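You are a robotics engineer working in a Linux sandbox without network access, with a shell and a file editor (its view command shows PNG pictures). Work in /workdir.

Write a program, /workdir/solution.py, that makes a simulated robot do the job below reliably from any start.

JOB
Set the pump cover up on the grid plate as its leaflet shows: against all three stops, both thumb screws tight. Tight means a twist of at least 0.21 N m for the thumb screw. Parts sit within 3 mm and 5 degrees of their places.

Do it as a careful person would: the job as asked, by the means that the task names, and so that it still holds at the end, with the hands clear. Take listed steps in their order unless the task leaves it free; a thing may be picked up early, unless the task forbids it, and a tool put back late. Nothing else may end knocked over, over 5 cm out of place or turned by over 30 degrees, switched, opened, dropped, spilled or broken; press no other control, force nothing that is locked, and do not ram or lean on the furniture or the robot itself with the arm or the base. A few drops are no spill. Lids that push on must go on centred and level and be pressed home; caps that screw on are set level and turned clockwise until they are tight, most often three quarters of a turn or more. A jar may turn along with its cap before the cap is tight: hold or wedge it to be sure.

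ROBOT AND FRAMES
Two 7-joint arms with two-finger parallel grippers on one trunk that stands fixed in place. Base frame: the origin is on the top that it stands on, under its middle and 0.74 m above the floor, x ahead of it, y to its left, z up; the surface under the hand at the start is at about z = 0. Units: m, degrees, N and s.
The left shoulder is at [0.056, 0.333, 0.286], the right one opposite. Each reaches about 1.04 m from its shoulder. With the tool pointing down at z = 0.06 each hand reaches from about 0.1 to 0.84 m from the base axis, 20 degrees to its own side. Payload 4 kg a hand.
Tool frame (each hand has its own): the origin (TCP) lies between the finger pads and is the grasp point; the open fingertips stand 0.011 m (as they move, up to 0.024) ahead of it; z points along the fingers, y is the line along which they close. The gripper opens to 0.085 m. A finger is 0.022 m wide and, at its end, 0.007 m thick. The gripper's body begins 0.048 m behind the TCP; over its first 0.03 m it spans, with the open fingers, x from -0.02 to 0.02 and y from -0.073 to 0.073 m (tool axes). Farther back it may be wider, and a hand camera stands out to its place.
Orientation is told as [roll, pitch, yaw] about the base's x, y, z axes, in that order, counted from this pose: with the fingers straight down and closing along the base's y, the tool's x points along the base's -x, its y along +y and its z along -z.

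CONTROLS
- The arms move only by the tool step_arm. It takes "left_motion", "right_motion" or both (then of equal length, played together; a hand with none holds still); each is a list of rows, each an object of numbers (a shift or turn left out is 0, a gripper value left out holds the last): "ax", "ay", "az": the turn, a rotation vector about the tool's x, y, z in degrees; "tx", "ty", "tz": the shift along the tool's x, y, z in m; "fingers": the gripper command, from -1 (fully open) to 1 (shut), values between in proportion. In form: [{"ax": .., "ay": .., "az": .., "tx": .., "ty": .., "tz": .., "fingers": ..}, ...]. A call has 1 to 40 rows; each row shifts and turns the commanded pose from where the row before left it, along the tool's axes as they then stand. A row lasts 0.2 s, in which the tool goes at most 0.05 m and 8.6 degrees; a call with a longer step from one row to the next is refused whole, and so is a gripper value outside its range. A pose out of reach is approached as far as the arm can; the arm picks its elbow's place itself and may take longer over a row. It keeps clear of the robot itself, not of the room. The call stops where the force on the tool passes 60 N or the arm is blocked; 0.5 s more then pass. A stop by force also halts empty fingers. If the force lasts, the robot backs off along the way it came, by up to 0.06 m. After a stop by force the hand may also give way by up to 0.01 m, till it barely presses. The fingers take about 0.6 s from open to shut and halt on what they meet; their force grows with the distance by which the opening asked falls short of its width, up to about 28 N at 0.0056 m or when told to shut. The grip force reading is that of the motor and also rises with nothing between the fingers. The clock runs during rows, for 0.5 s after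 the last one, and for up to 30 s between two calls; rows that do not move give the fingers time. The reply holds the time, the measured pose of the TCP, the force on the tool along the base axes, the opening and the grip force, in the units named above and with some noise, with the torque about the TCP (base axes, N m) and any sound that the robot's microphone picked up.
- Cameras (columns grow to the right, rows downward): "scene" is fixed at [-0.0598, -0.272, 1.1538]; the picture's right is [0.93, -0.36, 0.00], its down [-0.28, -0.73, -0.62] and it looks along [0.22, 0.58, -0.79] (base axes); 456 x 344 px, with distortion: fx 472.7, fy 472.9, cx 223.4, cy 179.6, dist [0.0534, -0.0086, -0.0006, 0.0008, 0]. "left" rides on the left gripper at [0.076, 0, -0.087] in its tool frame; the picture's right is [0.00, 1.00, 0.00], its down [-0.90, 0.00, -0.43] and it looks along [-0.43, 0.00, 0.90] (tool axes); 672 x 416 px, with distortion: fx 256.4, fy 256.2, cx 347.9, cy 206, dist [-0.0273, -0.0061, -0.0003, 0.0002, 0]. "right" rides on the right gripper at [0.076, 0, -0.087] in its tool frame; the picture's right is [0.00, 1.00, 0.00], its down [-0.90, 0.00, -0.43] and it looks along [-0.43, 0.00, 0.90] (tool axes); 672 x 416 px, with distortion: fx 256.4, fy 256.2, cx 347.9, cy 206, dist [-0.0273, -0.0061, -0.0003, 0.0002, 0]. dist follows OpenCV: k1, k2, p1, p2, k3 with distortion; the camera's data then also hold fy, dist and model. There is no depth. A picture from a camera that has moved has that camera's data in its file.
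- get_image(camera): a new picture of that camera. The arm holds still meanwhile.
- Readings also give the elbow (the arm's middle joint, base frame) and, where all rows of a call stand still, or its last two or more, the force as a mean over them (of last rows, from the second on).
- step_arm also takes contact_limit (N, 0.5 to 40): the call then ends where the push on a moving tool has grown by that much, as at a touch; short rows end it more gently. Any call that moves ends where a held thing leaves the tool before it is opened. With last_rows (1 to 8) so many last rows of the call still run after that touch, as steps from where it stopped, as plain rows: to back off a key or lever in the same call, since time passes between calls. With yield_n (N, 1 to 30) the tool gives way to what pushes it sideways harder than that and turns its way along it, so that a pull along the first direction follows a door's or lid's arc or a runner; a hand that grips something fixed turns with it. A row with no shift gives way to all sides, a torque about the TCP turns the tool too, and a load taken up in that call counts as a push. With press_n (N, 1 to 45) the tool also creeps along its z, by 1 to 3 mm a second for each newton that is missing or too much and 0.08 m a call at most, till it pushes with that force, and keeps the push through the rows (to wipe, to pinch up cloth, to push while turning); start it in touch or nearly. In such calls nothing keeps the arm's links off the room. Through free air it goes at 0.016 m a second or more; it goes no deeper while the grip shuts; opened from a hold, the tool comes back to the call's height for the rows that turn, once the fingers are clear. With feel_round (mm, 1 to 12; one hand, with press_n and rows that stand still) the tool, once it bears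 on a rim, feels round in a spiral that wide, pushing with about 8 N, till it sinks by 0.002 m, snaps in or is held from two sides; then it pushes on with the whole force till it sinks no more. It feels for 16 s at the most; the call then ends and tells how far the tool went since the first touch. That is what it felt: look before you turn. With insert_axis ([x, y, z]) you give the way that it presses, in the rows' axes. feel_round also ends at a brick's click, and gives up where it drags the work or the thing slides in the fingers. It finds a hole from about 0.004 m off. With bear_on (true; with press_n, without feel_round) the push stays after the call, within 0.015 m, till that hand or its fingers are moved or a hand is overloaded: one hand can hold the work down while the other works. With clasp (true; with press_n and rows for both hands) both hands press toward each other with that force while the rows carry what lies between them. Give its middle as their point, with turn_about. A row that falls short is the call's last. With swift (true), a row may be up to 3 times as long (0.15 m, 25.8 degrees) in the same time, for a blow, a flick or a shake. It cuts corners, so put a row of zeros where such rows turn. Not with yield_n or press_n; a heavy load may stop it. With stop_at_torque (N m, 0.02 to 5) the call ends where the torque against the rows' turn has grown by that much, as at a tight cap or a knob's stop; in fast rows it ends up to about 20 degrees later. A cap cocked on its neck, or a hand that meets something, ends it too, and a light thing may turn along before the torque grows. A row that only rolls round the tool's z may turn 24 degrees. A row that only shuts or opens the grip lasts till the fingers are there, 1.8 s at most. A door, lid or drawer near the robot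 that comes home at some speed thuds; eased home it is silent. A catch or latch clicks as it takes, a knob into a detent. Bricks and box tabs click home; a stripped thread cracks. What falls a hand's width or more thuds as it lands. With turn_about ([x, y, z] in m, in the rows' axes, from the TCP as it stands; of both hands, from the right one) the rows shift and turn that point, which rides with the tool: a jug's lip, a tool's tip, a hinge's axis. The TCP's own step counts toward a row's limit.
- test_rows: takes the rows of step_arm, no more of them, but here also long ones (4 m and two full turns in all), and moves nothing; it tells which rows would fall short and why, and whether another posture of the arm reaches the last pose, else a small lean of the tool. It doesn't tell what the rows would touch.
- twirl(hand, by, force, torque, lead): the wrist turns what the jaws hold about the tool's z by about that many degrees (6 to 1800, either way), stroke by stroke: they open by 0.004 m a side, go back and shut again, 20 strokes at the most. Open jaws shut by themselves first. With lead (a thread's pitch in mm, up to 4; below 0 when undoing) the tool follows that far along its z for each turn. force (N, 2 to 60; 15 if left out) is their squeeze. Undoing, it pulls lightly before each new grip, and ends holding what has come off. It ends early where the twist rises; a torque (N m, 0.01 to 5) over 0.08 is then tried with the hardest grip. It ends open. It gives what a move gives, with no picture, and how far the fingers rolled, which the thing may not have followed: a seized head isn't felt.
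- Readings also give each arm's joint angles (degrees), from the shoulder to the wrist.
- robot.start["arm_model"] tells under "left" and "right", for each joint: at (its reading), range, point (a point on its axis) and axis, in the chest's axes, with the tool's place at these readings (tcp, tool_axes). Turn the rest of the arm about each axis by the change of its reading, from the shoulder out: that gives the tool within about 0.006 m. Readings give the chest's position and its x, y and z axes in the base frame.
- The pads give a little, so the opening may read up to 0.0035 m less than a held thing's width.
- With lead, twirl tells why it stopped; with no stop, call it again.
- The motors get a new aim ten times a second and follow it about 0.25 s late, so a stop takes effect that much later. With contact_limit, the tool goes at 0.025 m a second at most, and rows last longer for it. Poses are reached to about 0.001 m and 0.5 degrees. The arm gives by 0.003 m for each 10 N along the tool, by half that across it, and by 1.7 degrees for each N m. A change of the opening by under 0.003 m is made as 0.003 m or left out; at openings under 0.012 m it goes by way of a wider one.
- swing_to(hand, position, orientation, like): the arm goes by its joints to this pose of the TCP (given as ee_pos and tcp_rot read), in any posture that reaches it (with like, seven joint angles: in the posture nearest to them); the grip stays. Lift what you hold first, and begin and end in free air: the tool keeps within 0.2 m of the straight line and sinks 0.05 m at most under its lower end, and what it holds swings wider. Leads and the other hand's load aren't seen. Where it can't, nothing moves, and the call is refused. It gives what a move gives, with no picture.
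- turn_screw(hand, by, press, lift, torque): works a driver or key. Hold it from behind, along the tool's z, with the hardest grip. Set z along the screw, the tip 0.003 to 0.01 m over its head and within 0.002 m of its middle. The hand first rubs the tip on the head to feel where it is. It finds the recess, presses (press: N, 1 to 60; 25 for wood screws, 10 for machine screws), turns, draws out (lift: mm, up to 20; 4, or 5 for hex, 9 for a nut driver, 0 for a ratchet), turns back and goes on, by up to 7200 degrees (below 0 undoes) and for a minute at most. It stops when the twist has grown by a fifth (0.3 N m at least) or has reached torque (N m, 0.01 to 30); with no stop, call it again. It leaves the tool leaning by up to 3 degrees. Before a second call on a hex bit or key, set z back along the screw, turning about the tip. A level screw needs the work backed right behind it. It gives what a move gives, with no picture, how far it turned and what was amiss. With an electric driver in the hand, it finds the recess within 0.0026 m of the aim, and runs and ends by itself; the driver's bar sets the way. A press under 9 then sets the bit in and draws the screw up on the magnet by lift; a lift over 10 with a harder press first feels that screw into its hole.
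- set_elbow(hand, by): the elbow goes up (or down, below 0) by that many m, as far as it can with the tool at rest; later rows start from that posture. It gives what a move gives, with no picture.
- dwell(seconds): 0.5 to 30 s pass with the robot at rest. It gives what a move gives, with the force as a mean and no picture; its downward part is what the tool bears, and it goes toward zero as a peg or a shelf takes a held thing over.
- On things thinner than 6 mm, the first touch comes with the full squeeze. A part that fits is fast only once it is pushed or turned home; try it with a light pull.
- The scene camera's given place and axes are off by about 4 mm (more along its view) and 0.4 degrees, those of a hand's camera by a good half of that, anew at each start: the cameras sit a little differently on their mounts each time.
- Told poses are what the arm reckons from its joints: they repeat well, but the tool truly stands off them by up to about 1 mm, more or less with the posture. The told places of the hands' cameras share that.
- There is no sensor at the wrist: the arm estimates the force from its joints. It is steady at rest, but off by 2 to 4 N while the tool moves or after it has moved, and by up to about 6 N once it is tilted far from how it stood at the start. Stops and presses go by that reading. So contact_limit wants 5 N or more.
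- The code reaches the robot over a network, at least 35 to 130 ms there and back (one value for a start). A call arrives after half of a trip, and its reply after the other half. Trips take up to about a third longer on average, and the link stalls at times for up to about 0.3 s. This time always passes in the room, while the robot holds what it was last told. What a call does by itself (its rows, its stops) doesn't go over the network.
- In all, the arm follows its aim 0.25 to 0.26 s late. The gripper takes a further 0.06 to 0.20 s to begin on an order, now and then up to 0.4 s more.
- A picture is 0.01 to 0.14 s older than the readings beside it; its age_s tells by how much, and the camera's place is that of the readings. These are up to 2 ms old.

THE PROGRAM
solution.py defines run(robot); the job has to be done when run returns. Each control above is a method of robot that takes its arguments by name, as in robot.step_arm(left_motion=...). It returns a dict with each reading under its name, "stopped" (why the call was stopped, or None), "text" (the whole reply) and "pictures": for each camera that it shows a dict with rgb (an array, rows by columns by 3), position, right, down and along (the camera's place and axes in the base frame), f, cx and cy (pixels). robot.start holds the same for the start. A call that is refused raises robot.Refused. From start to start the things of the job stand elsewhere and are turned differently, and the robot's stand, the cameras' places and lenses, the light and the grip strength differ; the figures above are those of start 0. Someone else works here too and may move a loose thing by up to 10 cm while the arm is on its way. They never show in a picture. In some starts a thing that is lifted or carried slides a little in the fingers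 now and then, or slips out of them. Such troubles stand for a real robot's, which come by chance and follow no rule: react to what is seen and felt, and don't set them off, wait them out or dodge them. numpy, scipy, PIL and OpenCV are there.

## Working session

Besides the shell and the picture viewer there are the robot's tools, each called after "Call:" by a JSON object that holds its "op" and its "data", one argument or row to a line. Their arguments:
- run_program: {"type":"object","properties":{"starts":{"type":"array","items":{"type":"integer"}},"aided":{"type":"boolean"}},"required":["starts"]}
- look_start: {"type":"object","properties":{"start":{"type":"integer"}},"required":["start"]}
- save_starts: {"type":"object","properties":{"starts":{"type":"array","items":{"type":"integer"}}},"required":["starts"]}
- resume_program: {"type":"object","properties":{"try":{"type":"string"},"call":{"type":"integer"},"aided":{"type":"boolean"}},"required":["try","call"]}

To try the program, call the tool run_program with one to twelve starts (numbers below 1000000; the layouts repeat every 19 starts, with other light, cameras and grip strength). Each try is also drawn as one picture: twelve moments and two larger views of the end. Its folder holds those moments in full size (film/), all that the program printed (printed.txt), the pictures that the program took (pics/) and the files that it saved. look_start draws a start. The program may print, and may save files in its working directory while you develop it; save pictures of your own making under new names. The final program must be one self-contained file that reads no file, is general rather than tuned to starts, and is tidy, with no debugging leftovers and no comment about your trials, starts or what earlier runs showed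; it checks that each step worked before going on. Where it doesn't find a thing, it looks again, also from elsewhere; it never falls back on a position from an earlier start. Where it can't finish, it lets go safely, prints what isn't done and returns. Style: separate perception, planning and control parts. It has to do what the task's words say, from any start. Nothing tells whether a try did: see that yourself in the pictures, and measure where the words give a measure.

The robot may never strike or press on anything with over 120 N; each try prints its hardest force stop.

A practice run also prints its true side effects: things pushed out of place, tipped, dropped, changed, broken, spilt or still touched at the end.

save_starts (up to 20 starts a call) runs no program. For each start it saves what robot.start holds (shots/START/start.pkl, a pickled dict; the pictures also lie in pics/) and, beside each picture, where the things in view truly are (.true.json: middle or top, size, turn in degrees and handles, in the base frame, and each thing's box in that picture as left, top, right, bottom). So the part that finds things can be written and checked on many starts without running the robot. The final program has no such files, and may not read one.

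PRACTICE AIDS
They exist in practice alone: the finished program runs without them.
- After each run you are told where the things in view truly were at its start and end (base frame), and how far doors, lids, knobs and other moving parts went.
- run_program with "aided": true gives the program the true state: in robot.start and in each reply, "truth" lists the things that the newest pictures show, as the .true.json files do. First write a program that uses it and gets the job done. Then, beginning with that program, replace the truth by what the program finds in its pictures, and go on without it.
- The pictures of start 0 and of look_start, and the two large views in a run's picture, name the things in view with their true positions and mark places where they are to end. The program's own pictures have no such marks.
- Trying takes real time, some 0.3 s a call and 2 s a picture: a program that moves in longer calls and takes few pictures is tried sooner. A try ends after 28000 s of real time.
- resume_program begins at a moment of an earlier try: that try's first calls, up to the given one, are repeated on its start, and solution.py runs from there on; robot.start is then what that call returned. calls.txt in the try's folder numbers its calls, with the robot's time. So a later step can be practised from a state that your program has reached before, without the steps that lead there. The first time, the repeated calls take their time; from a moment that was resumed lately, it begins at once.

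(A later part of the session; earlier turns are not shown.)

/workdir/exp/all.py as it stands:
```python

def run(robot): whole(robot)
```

View /workdir/v/s83.png

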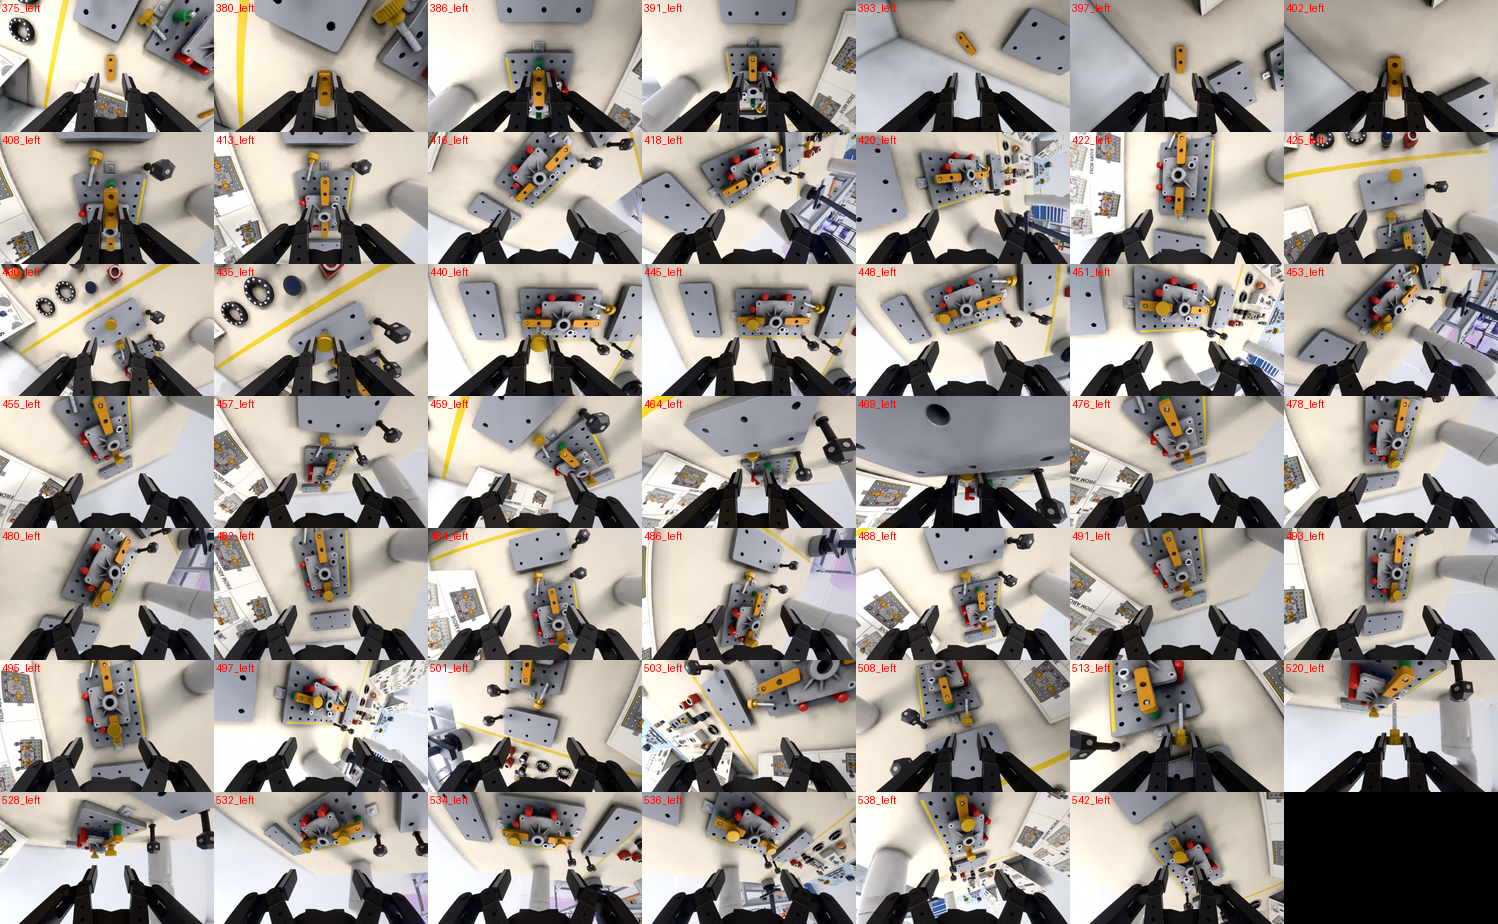

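View /workdir/v/s85.png

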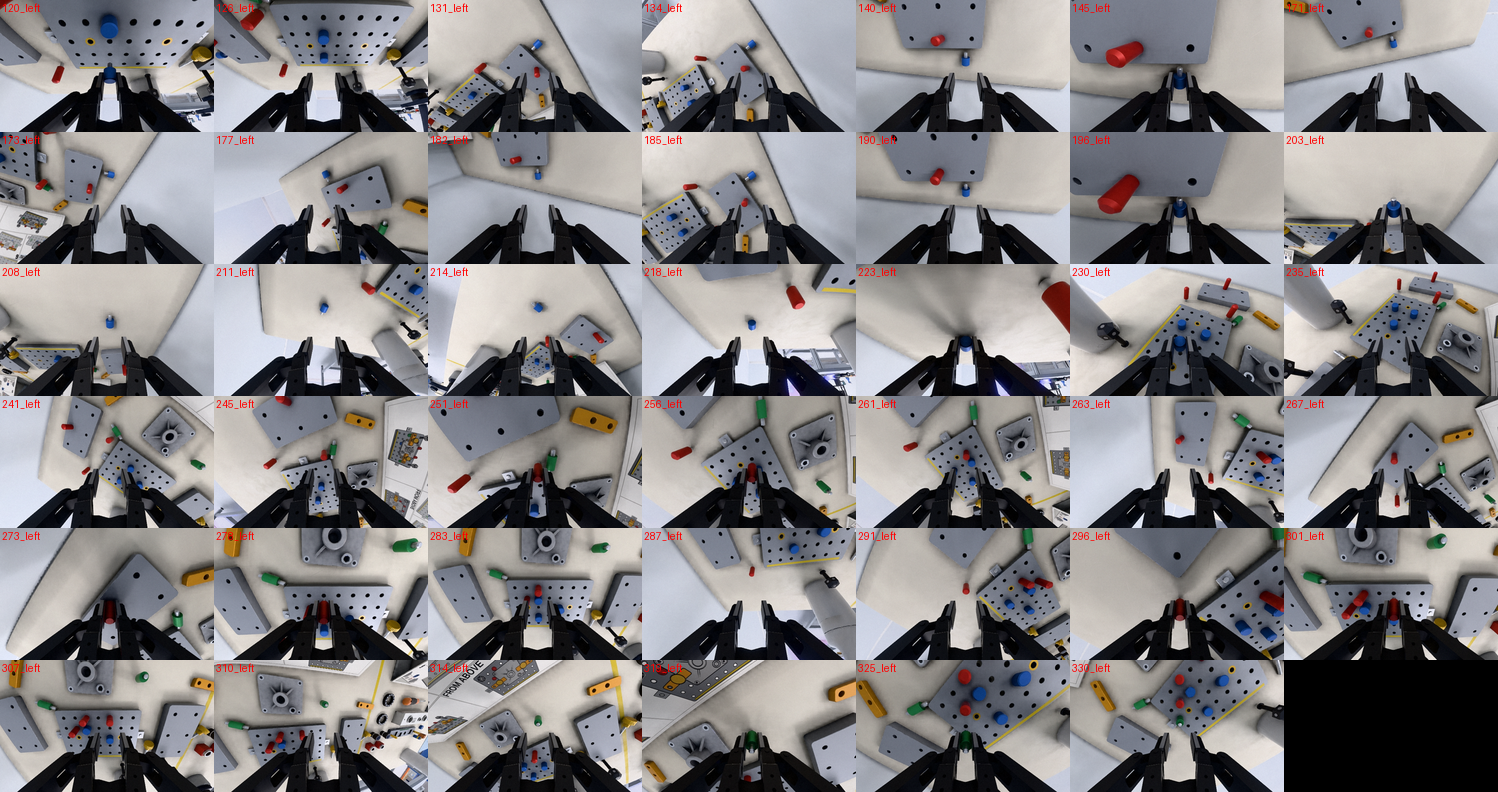

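```bash
cd /workdir && cat t21.py; echo ------; cat t3.py; echo -----; cat layouts.txt; echo; cat t46.py; echo ----; cat rs.py
```

```text
# quiet offline plan for first checkpoints: python t21.py RUN...
from t3 import *
import io,contextlib
from multiprocessing import Pool
def one(run):
    ck=min(int(x[:-3]) for x in os.listdir(f'runs/{run}/ck')); f=io.StringIO(); t=time.process_time()
    with contextlib.redirect_stdout(f):
        job=job_at(run,ck); simulate(job,True)
        for seat in SCREW_SEATS:
            try: job.planner().upright_over(job.bench.plate(seat.pose(SCREW_GRIP_HEIGHT*UP)),np.radians(STROKE))
            except Setback as e: print('  SCREW',seat,e)
    return f'{run} {time.process_time()-t:.0f}s\n'+''.join(l+'\n' for l in f.getvalue().split('\n')[1:-1] if 'NO MOVE' in l or 'SCREW' in l or 'legs 0' in l or float(l.split('cost ')[1].split()[0])>6.5 or float(l.split('stray ')[1].split()[0])>.2)
for o in Pool(2).imap(one,sys.argv[1:]): print(o,end='',flush=True)
------
# offline planning test from a checkpoint: python t3.py RUN CK
from rs import *
def simulate(job,quiet=False):
    b=job.bench; rig=job.rig; rig.parking={}
    for a in rig.arms:
        q=parking_postures(rig.space(a),a.posture)[0]; a.posture=q; rig.parking[a]=q
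    print('park',[np.degrees(a.posture).round() for a in rig.arms])
    for seat in LEAFLET:
        for k in range(5):
            if b.part_in(seat): break
            t=time.process_time(); m=job.planner().towards(seat)
            if m is None:
                print('  NO MOVE',seat,f'{time.process_time()-t:.1f}s',[(b.plate.inverse()(p.middle).round(3),round(tilt_of(p.pose))) for p in b.loose() if p.kind is seat.kind])
                for p in b.loose():
                    if p.kind is seat.kind: p.pose=b.plate*seat.pose; break
                break
            o=rig.other(m.arm); o.posture=rig.parking[o]
            sp=job.rig.work_space(m.arm); P=sp.path(m.pick.posture,m.place.posture)
            st=-1
            if P:
                R=[m.pick.posture,*P]; st=straying(m.arm.chain.forward(np.concatenate([np.linspace(a,c,15) for a,c in zip(R,R[1:])]))[0][:,-1])
            if not quiet or m.cost>6.5 or m.goal.seat is not seat or not 0<st<.08: print('  ',dev.describe(m,b,G),f'{time.process_time()-t:.1f}s legs {len(P or [])} stray {st:.2f} dq {np.degrees(np.abs(m.pick.posture-m.place.posture).max()):.0f}')
            m.part.pose=m.place.part_pose; m.arm.posture=m.place.posture
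if __name__=='__main__':
    for r in sys.argv[1:]:
        run,ck=r.split('/'); print(r); simulate(job_at(run,int(ck)))
-----
021_start38 020_start20 021_start40 020_start22 020_start23 019_start24 021_start44 021_start45 016_start27 021_start47 019_start29 021_start49 021_start50 019_start32 020_start33 016_start15 019_start16 019_start17 021_start56
from rs import *
import collections
D=collections.defaultdict(list)
for run in open('layouts.txt').read().split():
    ck=min(int(x[:-3]) for x in os.listdir(f'runs/{run}/ck')); job=job_at(run,ck); b=job.bench
    print(run,(b.plate.p[:2]*1e3).round(),[((b.plate.inverse()(h.pose.p)[:2]*1e3).round().astype(int).tolist(),round(np.degrees((b.plate.inverse()*h.pose).yaw))%180) for h in b.holders],len(b.parts))
    for p in b.parts: D[p.kind.name].append([*(b.plate.inverse()(p.middle)*1e3),tilt_of(p.pose),*(p.middle[:2]*1e3)])
for k,v in D.items():
    v=np.array(v); print(k,len(v),'u',np.percentile(v[:,0],[0,10,50,90,100]).round(),'v',np.percentile(v[:,1],[0,10,50,90,100]).round(),'lying',(v[:,3]>30).mean().round(2),'xmin',v[:,4].min().round())
----
# restore checkpoints offline, with the current code
import sys,types,os,time
src=''.join(open(f'/workdir/src/{f}').read() for f in sorted(os.listdir('/workdir/src')) if f.endswith('.py'))+open('/workdir/exp/spies.py').read()
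m=types.ModuleType('<run_path>'); sys.modules['<run_path>']=m; G=m.__dict__; exec(compile(src,'/tmp/all.py','exec'),G); open('/tmp/all.py','w').write(src)
globals().update({k:v for k,v in G.items() if not k.startswith('__') and k!='run'})
np.set_printoptions(precision=4,suppress=True,linewidth=170)
_L={}
def log(run):
    if run not in _L: _L[run]=dev.load('/workdir/runs/'+run)
    return _L[run]
def first_call(run):
    import re
    return int(re.search(r'#(\d+) ',open(f'/workdir/runs/{run}/trace.txt').read()).group(1))
def calls(run): 
    L=[l for l in log(run)[1:] if isinstance(l[2],dict)]; n=first_call(run)
    return {n+i:l for i,l in enumerate(L)}
def job_at(run,n): return dev.restore(f'/workdir/runs/{run}/ck/{n}.gz',G,None)
def views(run,job,*ns):
    V={}
    for a in job.rig.arms: a.read(log(run)[0][2])
    for n,(name,kw,o) in calls(run).items():
        if n>max(ns): break
        for a in job.rig.arms: a.read(o)
        if n in ns and name=='get_image':
            a=job.rig.arms[kw['camera']=='right']; v=View(a.camera,o['pictures'][a.side],a.pose,a.opening); v.arm=a; v.n=n; v.o=a.opening; v.truth=o.get('truth'); V[n]=v
    return list(V.values())
def tile(ims,n,f='/workdir/v/a.png'):
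    h=max(i.shape[0] for i in ims);w=max(i.shape[1] for i in ims)
    ims=[cv2.copyMakeBorder(i,0,h-i.shape[0],0,w-i.shape[1],0) for i in ims]
    ims=ims+[ims[0]*0]*(-len(ims)%n)
    cv2.imwrite(f,np.vstack([np.hstack(ims[i:i+n]) for i in range(0,len(ims),n)]))
def overlay(v,parts,centre=None,half=0.05,size=300,paint=None):
    centre=parts[0].middle if centre is None else centre
    c=v.pixels(centre);h=half*v.scale(centre);k=size/2/h
    M=np.array([[k,0,size/2-k*c[0]],[0,k,size/2-k*c[1]]])
    im=cv2.warpAffine(v.rgb[:,:,::-1] if paint is None else np.dstack([v.paints[paint]]*3),M,(size,size),flags=cv2.INTER_CUBIC)
    for part in parts:
        for p in outline(part.kind,part.pose,v.facing(part,parts),True).pixels: cv2.circle(im,tuple(int(round(x*8)) for x in M@[*p,1]),5,(255,0,255),-1,cv2.LINE_AA,3)
    cv2.putText(im,str(getattr(v,'n','')),(5,20),0,.6,(255,0,255),2)
    return im
```

```bash
cd /workdir && cat src/38_moves.py
```

```text
# ======================================================================================
# Planning: which part goes where, and in which hand
# ======================================================================================

@dataclass(frozen=True, eq=False)
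class Stance:
    """How the hand stands at one end of a move."""
    part_pose: Pose
    tool: Pose
    posture: np.ndarray
    opening: float

    @property
    def stand_off(self):
        return self.tool.shifted(-STAND_OFF * self.tool.axis)


@dataclass(frozen=True, eq=False)
class Goal:
    """A pose to bring a part to: in a seat of the plate, or else on the bench."""
    pose: Pose
    seat: Seat = None


@dataclass(frozen=True, eq=False)
class Move:
    arm: object
    part: Part
    source: object      # the part itself, or the station that it is thought to be at
    goal: Goal
    width: float
    pick: Stance
    place: Stance
    cost: float


@dataclass(frozen=True, eq=False)
class Drag:
    """Shut fingers bear on the top of a part, and shift it along."""
    arm: object
    part: Part
    tool: Pose
    posture: np.ndarray
    shift: np.ndarray


def cheapest(moves):
    return min((move for move in moves if move), key=lambda move: move.cost, default=None)


class Planner:
    """Plans moves for the bench as it is now. Each arm comes with its free space, and the
    setbacks are (arm, tool pose) pairs that did not work."""
    EASY = 8.5

    def __init__(self, bench, spaces, setbacks):
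        self.bench, self.spaces, self.setbacks = bench, spaces, setbacks
        self.maps = {}

    def clearance(self, *without):
        if without not in self.maps:
            self.maps.clear()
            self.maps[without] = Clearance(self.bench.plate, self.bench.obstacles(without))
        return self.maps[without]

    def reach(self, arm, p, R, rise=TRAVEL_FLOOR + 0.02):
        """Postures from which the arm can come in to these tool poses from travelling height, and rise
        that far from them: each with the index of its pose, and a cost."""
        space, chain = self.spaces[arm], arm.chain
        q, index = chain.postures(p, R, FEW_SWIVELS)
        cost = np.zeros(len(q))
        for back, lift in ((0, 0), (STAND_OFF, 0), (STAND_OFF, None), (0, rise)):
            lift = np.maximum(space.floor_lift(q) + 0.01, 0)[:, None] if lift is None else lift
            q, reached = chain.solve(q, p[index] - back * R[index, :, 2] + lift * UP, R[index], rounds=5)
            gaps = space.gaps(q)
            cost = cost + 0.4 * strain(chain, q) + np.interp(gaps, [0, 0.012, 0.035], [1.1, 0.25, 0])
            good = reached & (chain.slack(q) > MIN_SLACK) & (gaps > 0.001)
            q, index, cost = q[good], index[good], cost[good]
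        for failed, tool in self.setbacks:
            if failed is arm:
                near = np.linalg.norm(p - tool.p, axis=-1) < 0.03
                cost += 1.5 * (near & ((R * tool.R).sum((1, 2)) > 2.85))[index]
        return q, index, cost

    def carry(self, arm, picks, places, costs):
        """The best way between two sets of tool poses, given a table of costs for their pairs: the
        whole cost, and at each end the index of the pose and the posture. None if there is no way."""
        (q0, index0, cost0), (q1, index1, cost1) = self.reach(arm, *picks), self.reach(arm, *places)
        cost0 = cost0 + 0.08 * travel(arm.posture, q0)
        total = costs[index0][:, index1] + cost0[:, None] + cost1 + 0.15 * travel(q0[:, None], q1)
        if not np.isfinite(total).any():
            return None
        a, b = np.unravel_index(np.argsort(total, axis=None)[:240:2], total.shape)
        total = total[a, b] + self.spaces[arm].detour(q0[a], q1[b])
        a, b = a[total.argmin()], b[total.argmin()]
        return total.min(), (index0[a], q0[a]), (index1[b], q1[b])

    def transfer(self, part, goals, stations=(), without=(), limit=np.inf):
        """The cheapest move that takes a part straight to one of these goals, or None. It starts where
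        the part is, or else at one of the stations; some other parts may be thought away."""
        clearance = self.clearance(part, *without)
        starts = [(pose, start) for start in stations or [part] for pose in spins_of(part.kind, start.pose)]
        ends = [(pose, goal) for goal in goals for pose in spins_of(part.kind, goal.pose)]
        families = []
        for holds in holds_of(part.kind):
            picks, places = self.handy(holds, starts, 0.2 if stations else 0.72), self.handy(holds, ends, 0.2)
            if picks and places:
                least = holds.costs.min() + sum(min(way[2] for way in ways) for ways in (picks, places))
                families.append((least, holds, picks, places))
        best = None
        for least, *family in sorted(families, key=lambda family: family[0]):
            if least + 1.5 < (best.cost if best else limit):
                best = cheapest([best, self.best_of(part, clearance, *family)])
        return best

    @staticmethod
    def handy(holds, poses, most_roll):
        """Of these (pose, goal) pairs, those that keep the hand upright enough, each with a cost."""
        ways = []
        for pose, goal in poses:
            R = pose.R @ holds.R
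            tilt, roll = angle_between(R[:, 2], -UP), abs(R[2, 1])
            if tilt < STEEPEST and roll < most_roll:
                ways.append((pose, goal, 1.1 * tilt + 2 * roll))
        return ways

    def best_of(self, part, clearance, holds, *both):
        """The cheapest move with one family of holds and these ways to pick and to place."""
        places, costs, both = holds.places, holds.costs, list(both)
        for exact in (False, True):
            tables = []
            for end, ways in enumerate(both):
                table = np.array([clearance.cost(holds.width, pose.R @ holds.R, pose(places), exact) + cost
                                  for pose, _, cost in ways])
                useful = np.isfinite(table).any(1)
                if not useful.any():
                    return None
                both[end] = list(itertools.compress(ways, useful))
                tables.append(table[useful])
            if not exact:
                worth = [costs + tables[0].min(0) + tables[1].min(0)]
                worth += [worth[0] - table.min(0).clip(0, 9) + table.clip(0, 9).mean(0) for table in tables]
                keep = np.unique(np.argsort(worth, axis=1)[:, :6])
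                places, costs = places[keep], costs[keep]
        costs = costs + tables[0][:, None] + tables[1]
        tools = [(np.array([pose(places[i]) for (pose, *_), i in zip(ways, table.argmin(1))]),
                  np.array([pose.R @ holds.R for pose, *_ in ways])) for ways, table in zip(both, tables)]
        moves = []
        for arm in self.spaces:
            way = self.carry(arm, *tools, costs.min(-1))
            if way:
                cost, (i, q0), (j, q1) = way
                hold, stances = Pose(places[costs[i, j].argmin()], holds.R), []
                for (pose, *_), q in ((both[0][i], q0), (both[1][j], q1)):
                    stances.append(Stance(pose, pose * hold, q, clearance.opening(holds.width, pose * hold)))
                moves.append(Move(arm, part, both[0][i][1], both[1][j][1], holds.width, *stances, cost))
        return cheapest(moves)

    def room_to_roll(self, arm, q, p, R, roll):
        """The least gap while the tool rolls from these postures, which swings the elbow round."""
        gaps = np.full(len(q), np.inf)
        for share in np.linspace(0, 1.25, 8):
            q, reached = arm.chain.solve(q, p, R @ turn_about(2, share * roll))
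            gaps = np.minimum(gaps, np.where(reached & (arm.chain.slack(q) > MIN_SLACK), self.spaces[arm].gaps(q), -1))
        return gaps

    def upright_over(self, point, roll):
        """For rolling the tool straight over a point: the best arm, its tool pose, the shift and turn that
        lead back from there, and the posture at that end. At the edge of an arm's reach the tool comes
        in leaning, and may have to keep a little of that lean."""
        options = []
        slants = [(0, 0)] + [(side * kept, side * 0.2) for side in (1, -1) for kept in np.radians([0, 1.5, 3])]
        for arm, (kept, lean) in itertools.product(self.spaces, slants):
            across = unit(np.cross(UP, point - arm.chain.shoulder))
            back = np.concatenate([0.06 * UP, lean * across])
            R = rotation(kept * across) @ tool_turn(np.radians(range(0, 360, 30)))
            q, index, costs = self.reach(arm, np.tile(point + back[:3], (len(R), 1)), rotation(back[3:]) @ R, rise=0)
            low, _ = arm.chain.solve(q, point, R[index], rounds=12)
            gaps = self.room_to_roll(arm, low, point, R[index], roll)
            costs += (strain(arm.chain, low) + 0.08 * travel(arm.posture, q) + 80 * abs(kept) + 4 * abs(lean)
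                      + np.interp(gaps, [0, 0.05], [3, 0]))
            options += [(costs[i], arm, Pose(point, R[index[i]]), back, q[i]) for i in np.flatnonzero(gaps > 0.001)]
        if not options:
            raise Setback("neither arm reaches there")
        return min(options, key=lambda option: option[0])[1:]

    def spare_holes(self, part):
        """Goals in the free holes along the plate's front."""
        if part.kind.flat:
            return []
        depth = -PLATE_TOP if part.kind is SCREW else -PEG_LENGTH
        goals = [self.goal_of(Seat(part.kind, hole, depth)) for hole in SPARE_HOLES]
        return [goal for goal in goals if not self.in_the_way(Part(part.kind, goal.pose), 0.012)][:3]

    def spare_spots(self, part, shun=(), awkward=False):
        """Goals on the roomiest free spots of the bench, where a flat part lies on its face and a round
        one on its side; or else the awkward way, a strap on its edge and a round part on its head."""
        plate, kind = self.bench.plate, part.kind
        tilt = turn_about(int(not kind.flat), np.radians(([0, 90] if kind.flat else [kind.lying, 180])[awkward]))
        spots = plate(flat_grid(np.arange(-0.28, 0.27, 0.01), np.arange(-0.3, 0.15, 0.01), 0.001 - PLATE_TOP))
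        spots = spots.reshape(-1, 3)
        room = self.clearance(part).beside(spots)
        posts = np.array([*(arm.chain.base for arm in self.spaces), MAST_BALLS[0, :3], *shun])
        apart = np.linalg.norm((spots - posts[:, None])[..., :2], axis=-1)
        room = np.minimum(room, apart.min(0) - 0.08)
        cramped = np.maximum(0.33 - apart[:len(self.spaces)].min(0), 0)
        worth = np.where(room > np.linalg.norm(kind.corners - kind.middle, axis=1).max() + 0.005,
                         room - 0.08 * np.linalg.norm(spots - part.middle, axis=1) - 0.4 * cramped, -1)
        goals = []
        for _ in range(4):
            if worth.max() == -1:
                break
            spot = spots[worth.argmax()]
            worth[np.linalg.norm(spots - spot, axis=1) < 0.07] = -1
            for yaw in np.radians(range(0, 360, 360 if awkward and not kind.flat else 30)):
                pose = centred(kind, spot, turn_about(2, yaw) @ tilt)
                goals.append(Goal(pose.shifted(-pose(kind.corners)[:, 2].min() * UP)))
        return goals

    def goal_of(self, seat):
        return Goal(self.bench.plate * seat.pose, seat)

    def in_the_way(self, part, gap):
        """The movable parts that lie over this one."""
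        return [other for other in self.bench.movable() if other is not part and part.lies_under(other, gap)]

    def set_aside(self, part, shun):
        """A move that takes a part, or first what lies on it, to somewhere far from these points."""
        for _ in range(3):
            part = max([part, *self.in_the_way(part, -0.0015)], key=lambda other: other.middle[2])
        holes = [goal for goal in self.spare_holes(part)
                 if all(np.linalg.norm(goal.pose.p - point) > 0.06 for point in shun)]
        return ((part.kind is not SCREW and holes and self.transfer(part, holes))
                or self.transfer(part, self.spare_spots(part, shun) + holes))

    def by_way_of(self, part, stations, goals):
        """A move to a station from which the part can go on to one of the goals, at the cost of both.
        By turns, the station is tried that is best for the one move and for the other."""
        best, stations = None, list(stations)
        for turn in range(min(12, len(stations))):
            if turn % 2:
                onward = self.transfer(part, goals, stations)
                if onward is None:
                    break
                station = onward.source
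                move = self.transfer(part, [station])
            else:
                move = self.transfer(part, stations)
                if move is None:
                    break
                station = move.goal
                onward = self.transfer(part, goals, [station])
            stations.remove(station)
            best = cheapest([best, move and onward and replace(move, cost=move.cost + onward.cost - 3)])
            if best and (turn or best.cost < self.EASY - 2):
                break
        return best

    def laying_down(self, part):
        """For a round part on its head or a strap on its edge, a move on the way to its lying on the bench."""
        if tilt_of(part.pose) < (30 if part.kind is STRAP else 135):
            return None
        spots = self.spare_spots(part)
        return self.transfer(part, spots) or self.by_way_of(part, self.spare_spots(part, awkward=True), spots)

    def making_room(self, part, goals):
        """A move that takes away a neighbour which keeps the hand from the part or from its goal."""
        ends = [part.middle, goals[0].pose.p]

        def distance(other):
            return min(np.linalg.norm(other.middle - end) for end in ends)

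        near = sorted((other for other in self.bench.loose() if other is not part and distance(other) < 0.12),
                      key=distance)
        for crowd in [[other] for other in near[:3]] + [near] * (len(near) > 1):
            onward = self.transfer(part, goals, without=crowd)
            for other in crowd if onward else []:
                move = self.set_aside(other, ends)
                if move:
                    return replace(move, cost=move.cost + onward.cost - 3)
        return None

    def towards(self, seat):
        """The next move on the way to filling a seat, or None."""
        goal = self.goal_of(seat)
        if seat is COVER_SEAT and self.bench.cover_on_rests():
            return self.transfer(self.bench.cover_on_rests(), [goal])
        parts = [part for part in self.bench.loose() if part.kind is seat.kind]
        blockers = self.in_the_way(Part(seat.kind, goal.pose), 0.022 if seat.kind in (COVER, SCREW) else 0.003)
        if any(blocker not in parts for blocker in blockers) or len(blockers) > 1:
            return cheapest(self.set_aside(blocker, [goal.pose.p]) for blocker in blockers)
        parts = blockers or parts
        free = [part for part in parts if not self.in_the_way(part, -0.0015)]
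        if not free:
            return cheapest(self.set_aside(other, [part.middle, goal.pose.p])
                            for part in parts for other in self.in_the_way(part, -0.0015))
        best = None
        for part in sorted(free, key=lambda part: tilt_of(part.pose)):
            best = cheapest([best, self.transfer(part, [goal], limit=best.cost if best else np.inf)])
        for part in free:
            holes = self.spare_holes(part)
            for plan in (lambda: self.by_way_of(part, holes, [goal]),
                         lambda: self.making_room(part, [goal, *holes]),
                         lambda: self.by_way_of(part, self.spare_spots(part), [goal, *holes])):
                if best is None or best.cost > self.EASY:
                    best = cheapest([best, plan()])
        return (best or cheapest(map(self.laying_down, free))
                or cheapest(self.making_room(part, self.spare_spots(part)) for part in free))

    def drag_of(self, part):
        """The drag that takes a lying part to where there is most room, and rather towards the plate; or None."""
        clearance, skin = self.clearance(part), part.pose(part.kind.some_skin(400))
        crest = skin[skin[:, 2] > skin[:, 2].max() - 0.001].mean(0)
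        spots = crest + flat_grid(*[np.arange(-0.006, 0.007, 0.003)] * 2, fingertip(0.0)).reshape(-1, 3)
        ways = turn_about(2, np.radians(range(0, 360, 20)))[:, :, 0]
        shifts = np.arange(0, 0.05, 0.004)[:, None, None] * ways
        room = clearance.beside(skin[skin[:, 2] > skin[:, 2].min() + 0.004] + shifts[:, :, None])
        jammed, ease = (room < 0).mean(-1), np.minimum(room, 0.03).mean(-1)
        ease -= 0.04 * np.linalg.norm(crest + shifts - self.bench.plate.p, axis=-1)
        gain = (ease - ease[0]) * np.logical_and.accumulate(jammed < jammed[0] + 0.01)
        turns = tool_turn(np.radians(range(0, 360, 30)))
        for way in np.argsort(-gain.max(0))[:(gain.max(0) > 0.001).sum()]:
            shift = shifts[gain[:, way].argmax(), way]
            room = np.array([np.min([clearance.for_hand(0.0, R, spots + share * shift, coarseness=2)
                                     for share in (0, 0.5, 1)], 0) for R in turns])
            costs = np.where(room >= clearance.TIGHT, 100 * np.linalg.norm((spots - crest)[:, :2], axis=1), np.inf)
            p, table = spots[costs.argmin(1)], np.where(np.eye(len(turns)), costs.min(1), np.inf)
            for arm in self.spaces:
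                found = self.carry(arm, (p, turns), (p + shift, turns), table)
                if found:
                    i, posture = found[1]
                    return Drag(arm, part, Pose(p[i], turns[i]), posture, shift)
        return None

    def dragging(self, seat):
        """A drag that frees a part which lies over this seat, or else one that belongs in it; or None."""
        parts = (self.in_the_way(Part(seat.kind, self.goal_of(seat).pose), 0.003)
                 or [part for part in self.bench.loose() if part.kind is seat.kind])
        drags = (self.drag_of(part) for part in parts if part.kind.flat or 30 < tilt_of(part.pose) < 150)
        return next(filter(None, drags), None)
```

```bash
cd /workdir && cat src/26_bench.py; cat src/10_kit.py
```

```text
# ======================================================================================
# Perception: what is known of the bench
# ======================================================================================

def misfit(kind, pose, wanted):
    """How far a pose is from a wanted one: the shift of its middle, and its turn in degrees."""
    turn = angle_between(pose.axis, wanted.axis)
    if kind.facets:
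        turn = max(turn, abs(wrap((wanted.inverse() * pose).yaw, 2 * np.pi / kind.facets)))
    return pose(kind.middle) - wanted(kind.middle), np.degrees(turn)


def bearing_on_stops(cover):
    """How far a cover, given in the plate's frame, presses each stop back. The stops have play in
    their holes: a little is needed to be sure of touching them, and much would make them lean."""
    return np.array([(cover(point) - point) @ way - gap for point, way, gap in STOP_CONTACTS])


def against_stops(cover, leeway=0.0):
    bearing = bearing_on_stops(cover)
    return bearing.min() > 0.00015 - leeway and bearing.max() < 0.0015 + leeway


class Bench:
    """The plate, and everything that has been seen on it and round it."""

    def __init__(self, plate):
        self.plate = plate
        self.parts, self.holders = [], []
        self.clutter = Clutter(plate)

    @property
    def blocks(self):
        return [Part(PLATE, self.plate), *self.holders]

    def part_in(self, seat):
        """The part that sits in this seat, or None. A strap with its screw through it can't be far off."""
        pinned = seat.kind is STRAP and self.part_in(SCREW_SEATS[INSERTS.index(seat.hole)])
        play = 0.006 if pinned else seat.play
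        low = -0.003 - SCREW_TRAVEL * (seat.kind is SCREW)
        for part in self.parts:
            if part.kind is seat.kind:
                shift, turn = misfit(part.kind, part.pose, self.plate * seat.pose)
                if np.linalg.norm(shift[:2]) < play and low < shift[2] < 0.003 and turn < 2 * play / MM:
                    return part
        return None

    def first_gap(self):
        """The first seat in the leaflet's order that is not filled, or None."""
        return next((seat for seat in LEAFLET if not self.part_in(seat)), None)

    def cover_on_rests(self):
        """The cover if it lies on its rests, near enough to its place to be slid there; else None."""
        for part in self.parts:
            if part.kind is COVER:
                shift, turn = misfit(COVER, part.pose, self.plate * COVER_SEAT.pose)
                if np.linalg.norm(shift) < 0.012 and abs(shift[2]) < 0.002 and turn < 12 and tilt_of(part.pose) < 3:
                    return part
        return None

    def screwed_down(self, seat):
        return self.plate.inverse()(self.part_in(seat).pose.p)[2] < 0.002 - SCREW_TRAVEL

    def movable(self):
        """All parts but those in the seats before the first gap."""
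        done = list(itertools.takewhile(bool, map(self.part_in, LEAFLET)))
        return [part for part in self.parts if part not in done]

    def loose(self):
        seated = [self.part_in(seat) for seat in LEAFLET]
        return [part for part in self.parts if part not in seated]

    def missing(self):
        """How many of each kind have not been found."""
        short = {kind: count - sum(part.kind is kind for part in self.parts) for kind, count in COUNTS.items()}
        return {kind: count for kind, count in short.items() if count > 0}

    def doubt(self, part):
        """The things beyond the tape belong to another job, so a part there has to show more plainly."""
        return 0.2 * (self.plate.inverse()(part.middle)[0] > TAPE + 0.015)

    def search(self, views, votes):
        """Adds the likeliest of the missing parts."""
        for kind, count in self.missing().items():
            found = [(sureness - self.doubt(part), part)
                     for sureness, part in find_parts(kind, votes, views, self.blocks, self.parts)]
            found.sort(key=lambda pair: -pair[0])
            self.parts += [part for sureness, part in found[:count] if sureness > SURE]

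    def search_near(self, views, point, reach=0.12):
        centre = self.plate.inverse()(point) * [1, 1, 0]
        self.search(views, Votes(views, self.plate, centre - reach, centre + reach))

    def take_stock(self, views):
        """Starts afresh from views of the whole bench, keeping only the parts that are in their seats."""
        loose = self.loose()
        self.parts = [part for part in self.parts if part not in loose]
        votes = Votes(views, self.plate)
        self.holders = find_holders(votes, views, self.plate)
        self.search(views, votes)
        self.clutter = Clutter(self.plate)
        for view in views:
            self.clutter.add(view, self.parts + self.holders)

    def shows(self, view, part):
        """Whether a view has a plain sight of where a part is thought to be."""
        points = part.pose(part.kind.some_skin(24))
        in_sight = view.sees(points) & ~behind_leaflet(self.plate, points, view.pose.p)
        if in_sight.mean() < 0.9 or view.scale(part.middle) < 750:
            return False
        lines = unit(view.pose.p - points) * np.arange(0.012, 0.15, 0.006)[:, None, None] + points
        others = [other for other in self.parts + self.holders
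                  if other is not part and np.linalg.norm(other.middle - part.middle) < 0.2]
        hidden = np.any([other.covers(lines, 0.001).any(0) for other in others], 0)
        return np.mean(hidden) < 0.3 and unit(view.pose.p - part.middle)[2] > 0.6

    def review(self, views):
        """Forgets the loose parts that the views show to have gone, and returns them."""
        gone = []
        for part in self.loose():
            shares = [likeness(part.kind, part.pose, view)[1] for view in views if self.shows(view, part)]
            if shares and max(shares) < -0.4:
                gone.append(part)
        self.forget(*gone)
        return gone

    def remeasure(self, part, views):
        """Brings a seated part's pose up to date if enough of it shows, and forgets it if it has gone."""
        views = [view.facing(part, self.parts) for view in views]
        views = [view for view in views if support(part.kind, part.pose, view) is not None]
        if len(views) < 2:
            return
        pose = still_there(part.kind, part.pose, views)
        worth = merit(part.kind, pose, views) if pose else 0.0
        if worth < 0.75:
            other, sureness = identify(part.kind, part.middle, views, self.blocks, [part.pose])
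            pose = other if sureness > max(SURE, worth + 0.1) else pose
        if pose:
            part.pose = pose
        elif filling(part.kind, part.pose, views) < 0:
            self.forget(part)

    def forget(self, *parts):
        self.parts = [part for part in self.parts if part not in parts]

    def obstacles(self, without):
        """Points on everything but these parts."""
        things = [thing for thing in self.parts + self.blocks if thing not in without]
        strange = self.clutter.tops()[:, None] + flat_grid(*[np.array([-MM, 0, MM])] * 2, 0.0).reshape(-1, 3)
        return np.concatenate([thing.pose(thing.kind.skin) for thing in things] + [strange.reshape(-1, 3)])

# ======================================================================================
# The kit and its leaflet. Lengths are in metres, but shapes are given in millimetres.
# The plate's frame lies at its middle hole, on its top, with x to the right and y away from
# the yellow stripe. A round part's frame lies at its lower tip, with z along it.
# ======================================================================================

MM = 0.001
PITCH = 0.030
PLATE_TOP = 0.016
GRID = [(u, v) for u in range(-3, 4) for v in range(-2, 3)]
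INSERTS = [(-2, 0), (2, 0)]
HOLE_RADIUS = 0.004
PEG_LENGTH = 0.013


def hole_point(hole):
    return np.array([hole[0] * PITCH, hole[1] * PITCH, 0.0])


GRID_POINTS = np.array([hole_point(hole) for hole in GRID])


def lathe(*rings, at=(0, 0), sides=32):
    """The corners of a convex solid made of rings, each given as (height, radius)."""
    turn = np.arange(sides) * 2 * np.pi / sides
    return MM * np.concatenate([
        np.column_stack([at[0] + r * np.cos(turn), at[1] + r * np.sin(turn), np.full(sides, z)])
        for z, r in rings])


def slab(xs, ys, zs, rounding):
    """The corners of a block whose upright edges are rounded."""
    return np.concatenate([
        lathe((zs[0], rounding), (zs[1], rounding), at=(x, y), sides=12)
        for x in (xs[0] + rounding, xs[1] - rounding) for y in (ys[0] + rounding, ys[1] - rounding)])


@dataclass(frozen=True, eq=False)
class Kind:
    """One sort of part: its convex pieces in its own paint and in bare metal, and its holes."""
    name: str
    paint: str
    painted: list
    bare: list = ()
    holes: list = ()        # (x, y, z, radius) of each mouth
    flat: bool = False      # lies on its face; all others are round
    lying: float = 90.0     # its tilt when it lies on the bench
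    facets: int = 0         # turns about z that look the same; 0 for any

    @property
    def pieces(self):
        return [*self.painted, *self.bare]

    @cached_property
    def corners(self):
        return np.concatenate(self.pieces)

    @cached_property
    def middle(self):
        """The middle of its painted bulk."""
        hulls = [ConvexHull(piece) for piece in self.painted]
        return np.average([(h.min_bound + h.max_bound) / 2 for h in hulls], 0, [h.volume for h in hulls])

    @cached_property
    def planes(self):
        """For each piece, the planes of its faces."""
        return [np.unique(ConvexHull(piece).equations.round(6), axis=0) for piece in self.pieces]

    @cached_property
    def skin(self):
        """Points spread closely over its surface."""
        points = []
        for piece, planes in zip(self.pieces, self.planes):
            inner = piece.mean(0)
            rays = box_skin(piece.min(0), piece.max(0), 0.0014) - inner
            reach = rays @ planes[:, :3].T / -(planes[:, 3] + planes[:, :3] @ inner)
            points.append(inner + rays / reach.max(1, keepdims=True))
        return np.concatenate(points)

    def some_skin(self, count):
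        return self.skin[np.random.default_rng(0).permutation(len(self.skin))[:count]]


PEG = lathe((0, 3.1), (0.7, 3.7), (13, 3.7))
REST = Kind("rest", "blue", [lathe((13, 9.8), (32, 9.8), (33, 8.8))], [PEG])
STOP = Kind("stop", "red", [lathe((13, 7.9), (48.2, 7.9), (51, 5.1))], [PEG])
POST = Kind("heel post", "green", [lathe((13, 8.9), (40.3, 8.9), (41, 8.2))],
            [PEG, lathe((41, 3.7), (50.5, 3.7), (52, 2.4))])
TOWER = Kind("tower", "black", [lathe((13, 7.9), (17, 7.9)), lathe((17, 4.9), (55, 4.9)),
                                lathe((54.5, 8), (59.5, 15), (75, 15), (81, 8), sides=6)],
             [PEG], lying=84.0, facets=6)
SCREW = Kind("thumb screw", "gold", [lathe((46, 7.9), (57, 7.9)), lathe((57, 14), (68.2, 14), (69, 13.4))],
             [lathe((0, 2.8), (1, 3.6), (46, 3.8))], lying=80.0)
STRAP = Kind("strap", "orange", [slab((-31.8, 39.9), (-10, 10), (0, 11.8), 2)],
             holes=[(0, 0, 12, 4.5), (30, 0, 12, 4)], flat=True, facets=1)
COVER = Kind("cover", "grey", [slab((-51, 51), (-41.6, 51.4), (0, 8.5), 7.5), lathe((8, 17), (34, 16.5)),
                               lathe((8, 9), (17, 9), at=(25.8, -28))],
             holes=[(0, 0, 33.6, 9.2), (25.8, -28, 17, 5)]
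             + [(x, y, 8.5, 2.8) for x in (-43, 43) for y in (-33.75, 43.3)], flat=True, facets=1)
PLATE = Kind("plate", "grey", [slab((-110, 110), (-80, 80), (-16, 0), 4),
                               slab((-135, 135), (-12, 12), (-16, -8), 1)], flat=True, facets=1)
HOLDERS = [Kind("holder", "grey", [slab((-48, 48), (-85, 85), (0, top), 5)], flat=True, facets=2,
                holes=[(x, y, top, 4) for x in (-28, 28) for y in (-62, 0, 62)]) for top in (20, 24)]
COUNTS = {REST: 3, STOP: 3, POST: 2, COVER: 1, STRAP: 2, SCREW: 2, TOWER: 2}


@dataclass(eq=False)
class Part:
    kind: Kind
    pose: Pose

    @property
    def middle(self):
        return self.pose(self.kind.middle)

    @property
    def pieces(self):
        return [self.pose(piece) for piece in self.kind.pieces]

    def gaps(self, points):
        """About how far points lie from each piece; below zero, how deep in it."""
        local = self.pose.inverse()(points)
        return np.array([(local @ planes[:, :3].T + planes[:, 3]).max(-1) for planes in self.kind.planes])

    def covers(self, points, gap):
        """Which points lie within about that gap of the part."""
        return self.gaps(points).min(0) < gap

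    def lies_under(self, other, gap):
        """Whether the other part is in the way of lifting this one."""
        points = other.pose(other.kind.some_skin(300))
        points = points[np.linalg.norm((points - self.middle)[:, :2], axis=1) < 0.08]
        return bool(self.covers(points - np.arange(0.005, 0.09, 0.005)[:, None, None] * UP, gap).any())


@dataclass(frozen=True, eq=False)
class Seat:
    """Where a part belongs, in the plate's frame."""
    kind: Kind
    hole: tuple
    height: float = -PEG_LENGTH
    yaw: float = 0.0
    play: float = 0.004     # how far off a seated part may seem to be, with two degrees for each millimetre

    def __str__(self):
        return f"{self.kind.name} at hole {self.hole}"

    @property
    def pose(self):
        return level_pose(*hole_point(self.hole)[:2], self.height, self.yaw)


REST_TOP, POST_SHOULDER, SCREW_TRAVEL = 0.020, 0.028, 0.006
LEAFLET = ([Seat(REST, hole) for hole in ((-1, 1), (-1, -1), (1, 0))]
           + [Seat(STOP, hole) for hole in ((-2, 1), (-1, 2), (1, 2))]
           + [Seat(POST, hole) for hole in ((-3, 0), (3, 0))]
           + [Seat(COVER, (0, 0), REST_TOP, play=0.003)]
           + [Seat(STRAP, hole, POST_SHOULDER, yaw, play=0.002) for hole, yaw in zip(INSERTS, (np.pi, 0.0))]
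           + [Seat(SCREW, hole, 0.0) for hole in INSERTS]
           + [Seat(TOWER, hole) for hole in ((-3, 2), (3, 2))])
COVER_SEAT, = (seat for seat in LEAFLET if seat.kind is COVER)
SCREW_SEATS = [seat for seat in LEAFLET if seat.kind is SCREW]
# Where each stop meets the cover: the point on the cover, the way to the stop, and the gap
# that is left there between a cover and a stop that both stand exactly over their holes.
STOP_CONTACTS = [((-.0515, .03, 0), (-1, 0, 0), .0005), ((-.03, .0518, 0), (0, 1, 0), .0002),
                 ((.03, .0518, 0), (0, 1, 0), .0002)]
SPARE_HOLES = [(-3, -2), (3, -2), (-2, -2), (2, -2), (0, -2)]

# The work place, in the plate's frame: two walls, and a row of leaflets that lean back.
LEFT_WALL, BACK_WALL, FRONT_EDGE, TAPE = -0.38, 0.42, -0.39, 0.32
LEAFLET_FOOT, LEAFLET_LEFT, LEAFLET_TOP, LEAFLET_SLOPE = 0.222, -0.23, 0.27, np.radians(57.0)


def room_heights(plate, points):
    """How high the walls and the leaflets stand over points of the bench."""
    u, v, _ = np.moveaxis(plate.inverse()(points), -1, 0)
    leaflet = np.clip((v - LEAFLET_FOOT) * np.tan(LEAFLET_SLOPE), 0, LEAFLET_TOP) * (u > LEAFLET_LEFT)
    return np.where((u < LEFT_WALL) | (v > BACK_WALL), np.inf, leaflet)


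def wall_gaps(plate, points):
    """How far points are from the walls and the leaflets."""
    u, v, _ = np.moveaxis(plate.inverse()(points), -1, 0)
    z = points[..., 2]
    face = (LEAFLET_FOOT - v) * np.sin(LEAFLET_SLOPE) + z * np.cos(LEAFLET_SLOPE)
    beside = np.hypot(np.maximum(LEAFLET_LEFT - u, 0), np.maximum(face, 0))
    leaflet = np.maximum(np.where(beside > 0, beside, face), z - LEAFLET_TOP)
    return np.minimum(leaflet, np.minimum(u - LEFT_WALL, BACK_WALL - v))


def behind_leaflet(plate, points, places):
    """Which points are hidden by the leaflets from these places: their sight passes under the slope."""
    start, end = plate.inverse()(points), plate.inverse()(places)
    share = (LEAFLET_LEFT + 0.015 - start[..., :1]) / np.maximum(end[..., :1] - start[..., :1], 1e-6)
    _, v, z = np.moveaxis(start + np.clip(share, 0, 1) * (end - start), -1, 0)
    return (share[..., 0] < 1) & (z + PLATE_TOP < (v - LEAFLET_FOOT - 0.005) * np.tan(LEAFLET_SLOPE))
```

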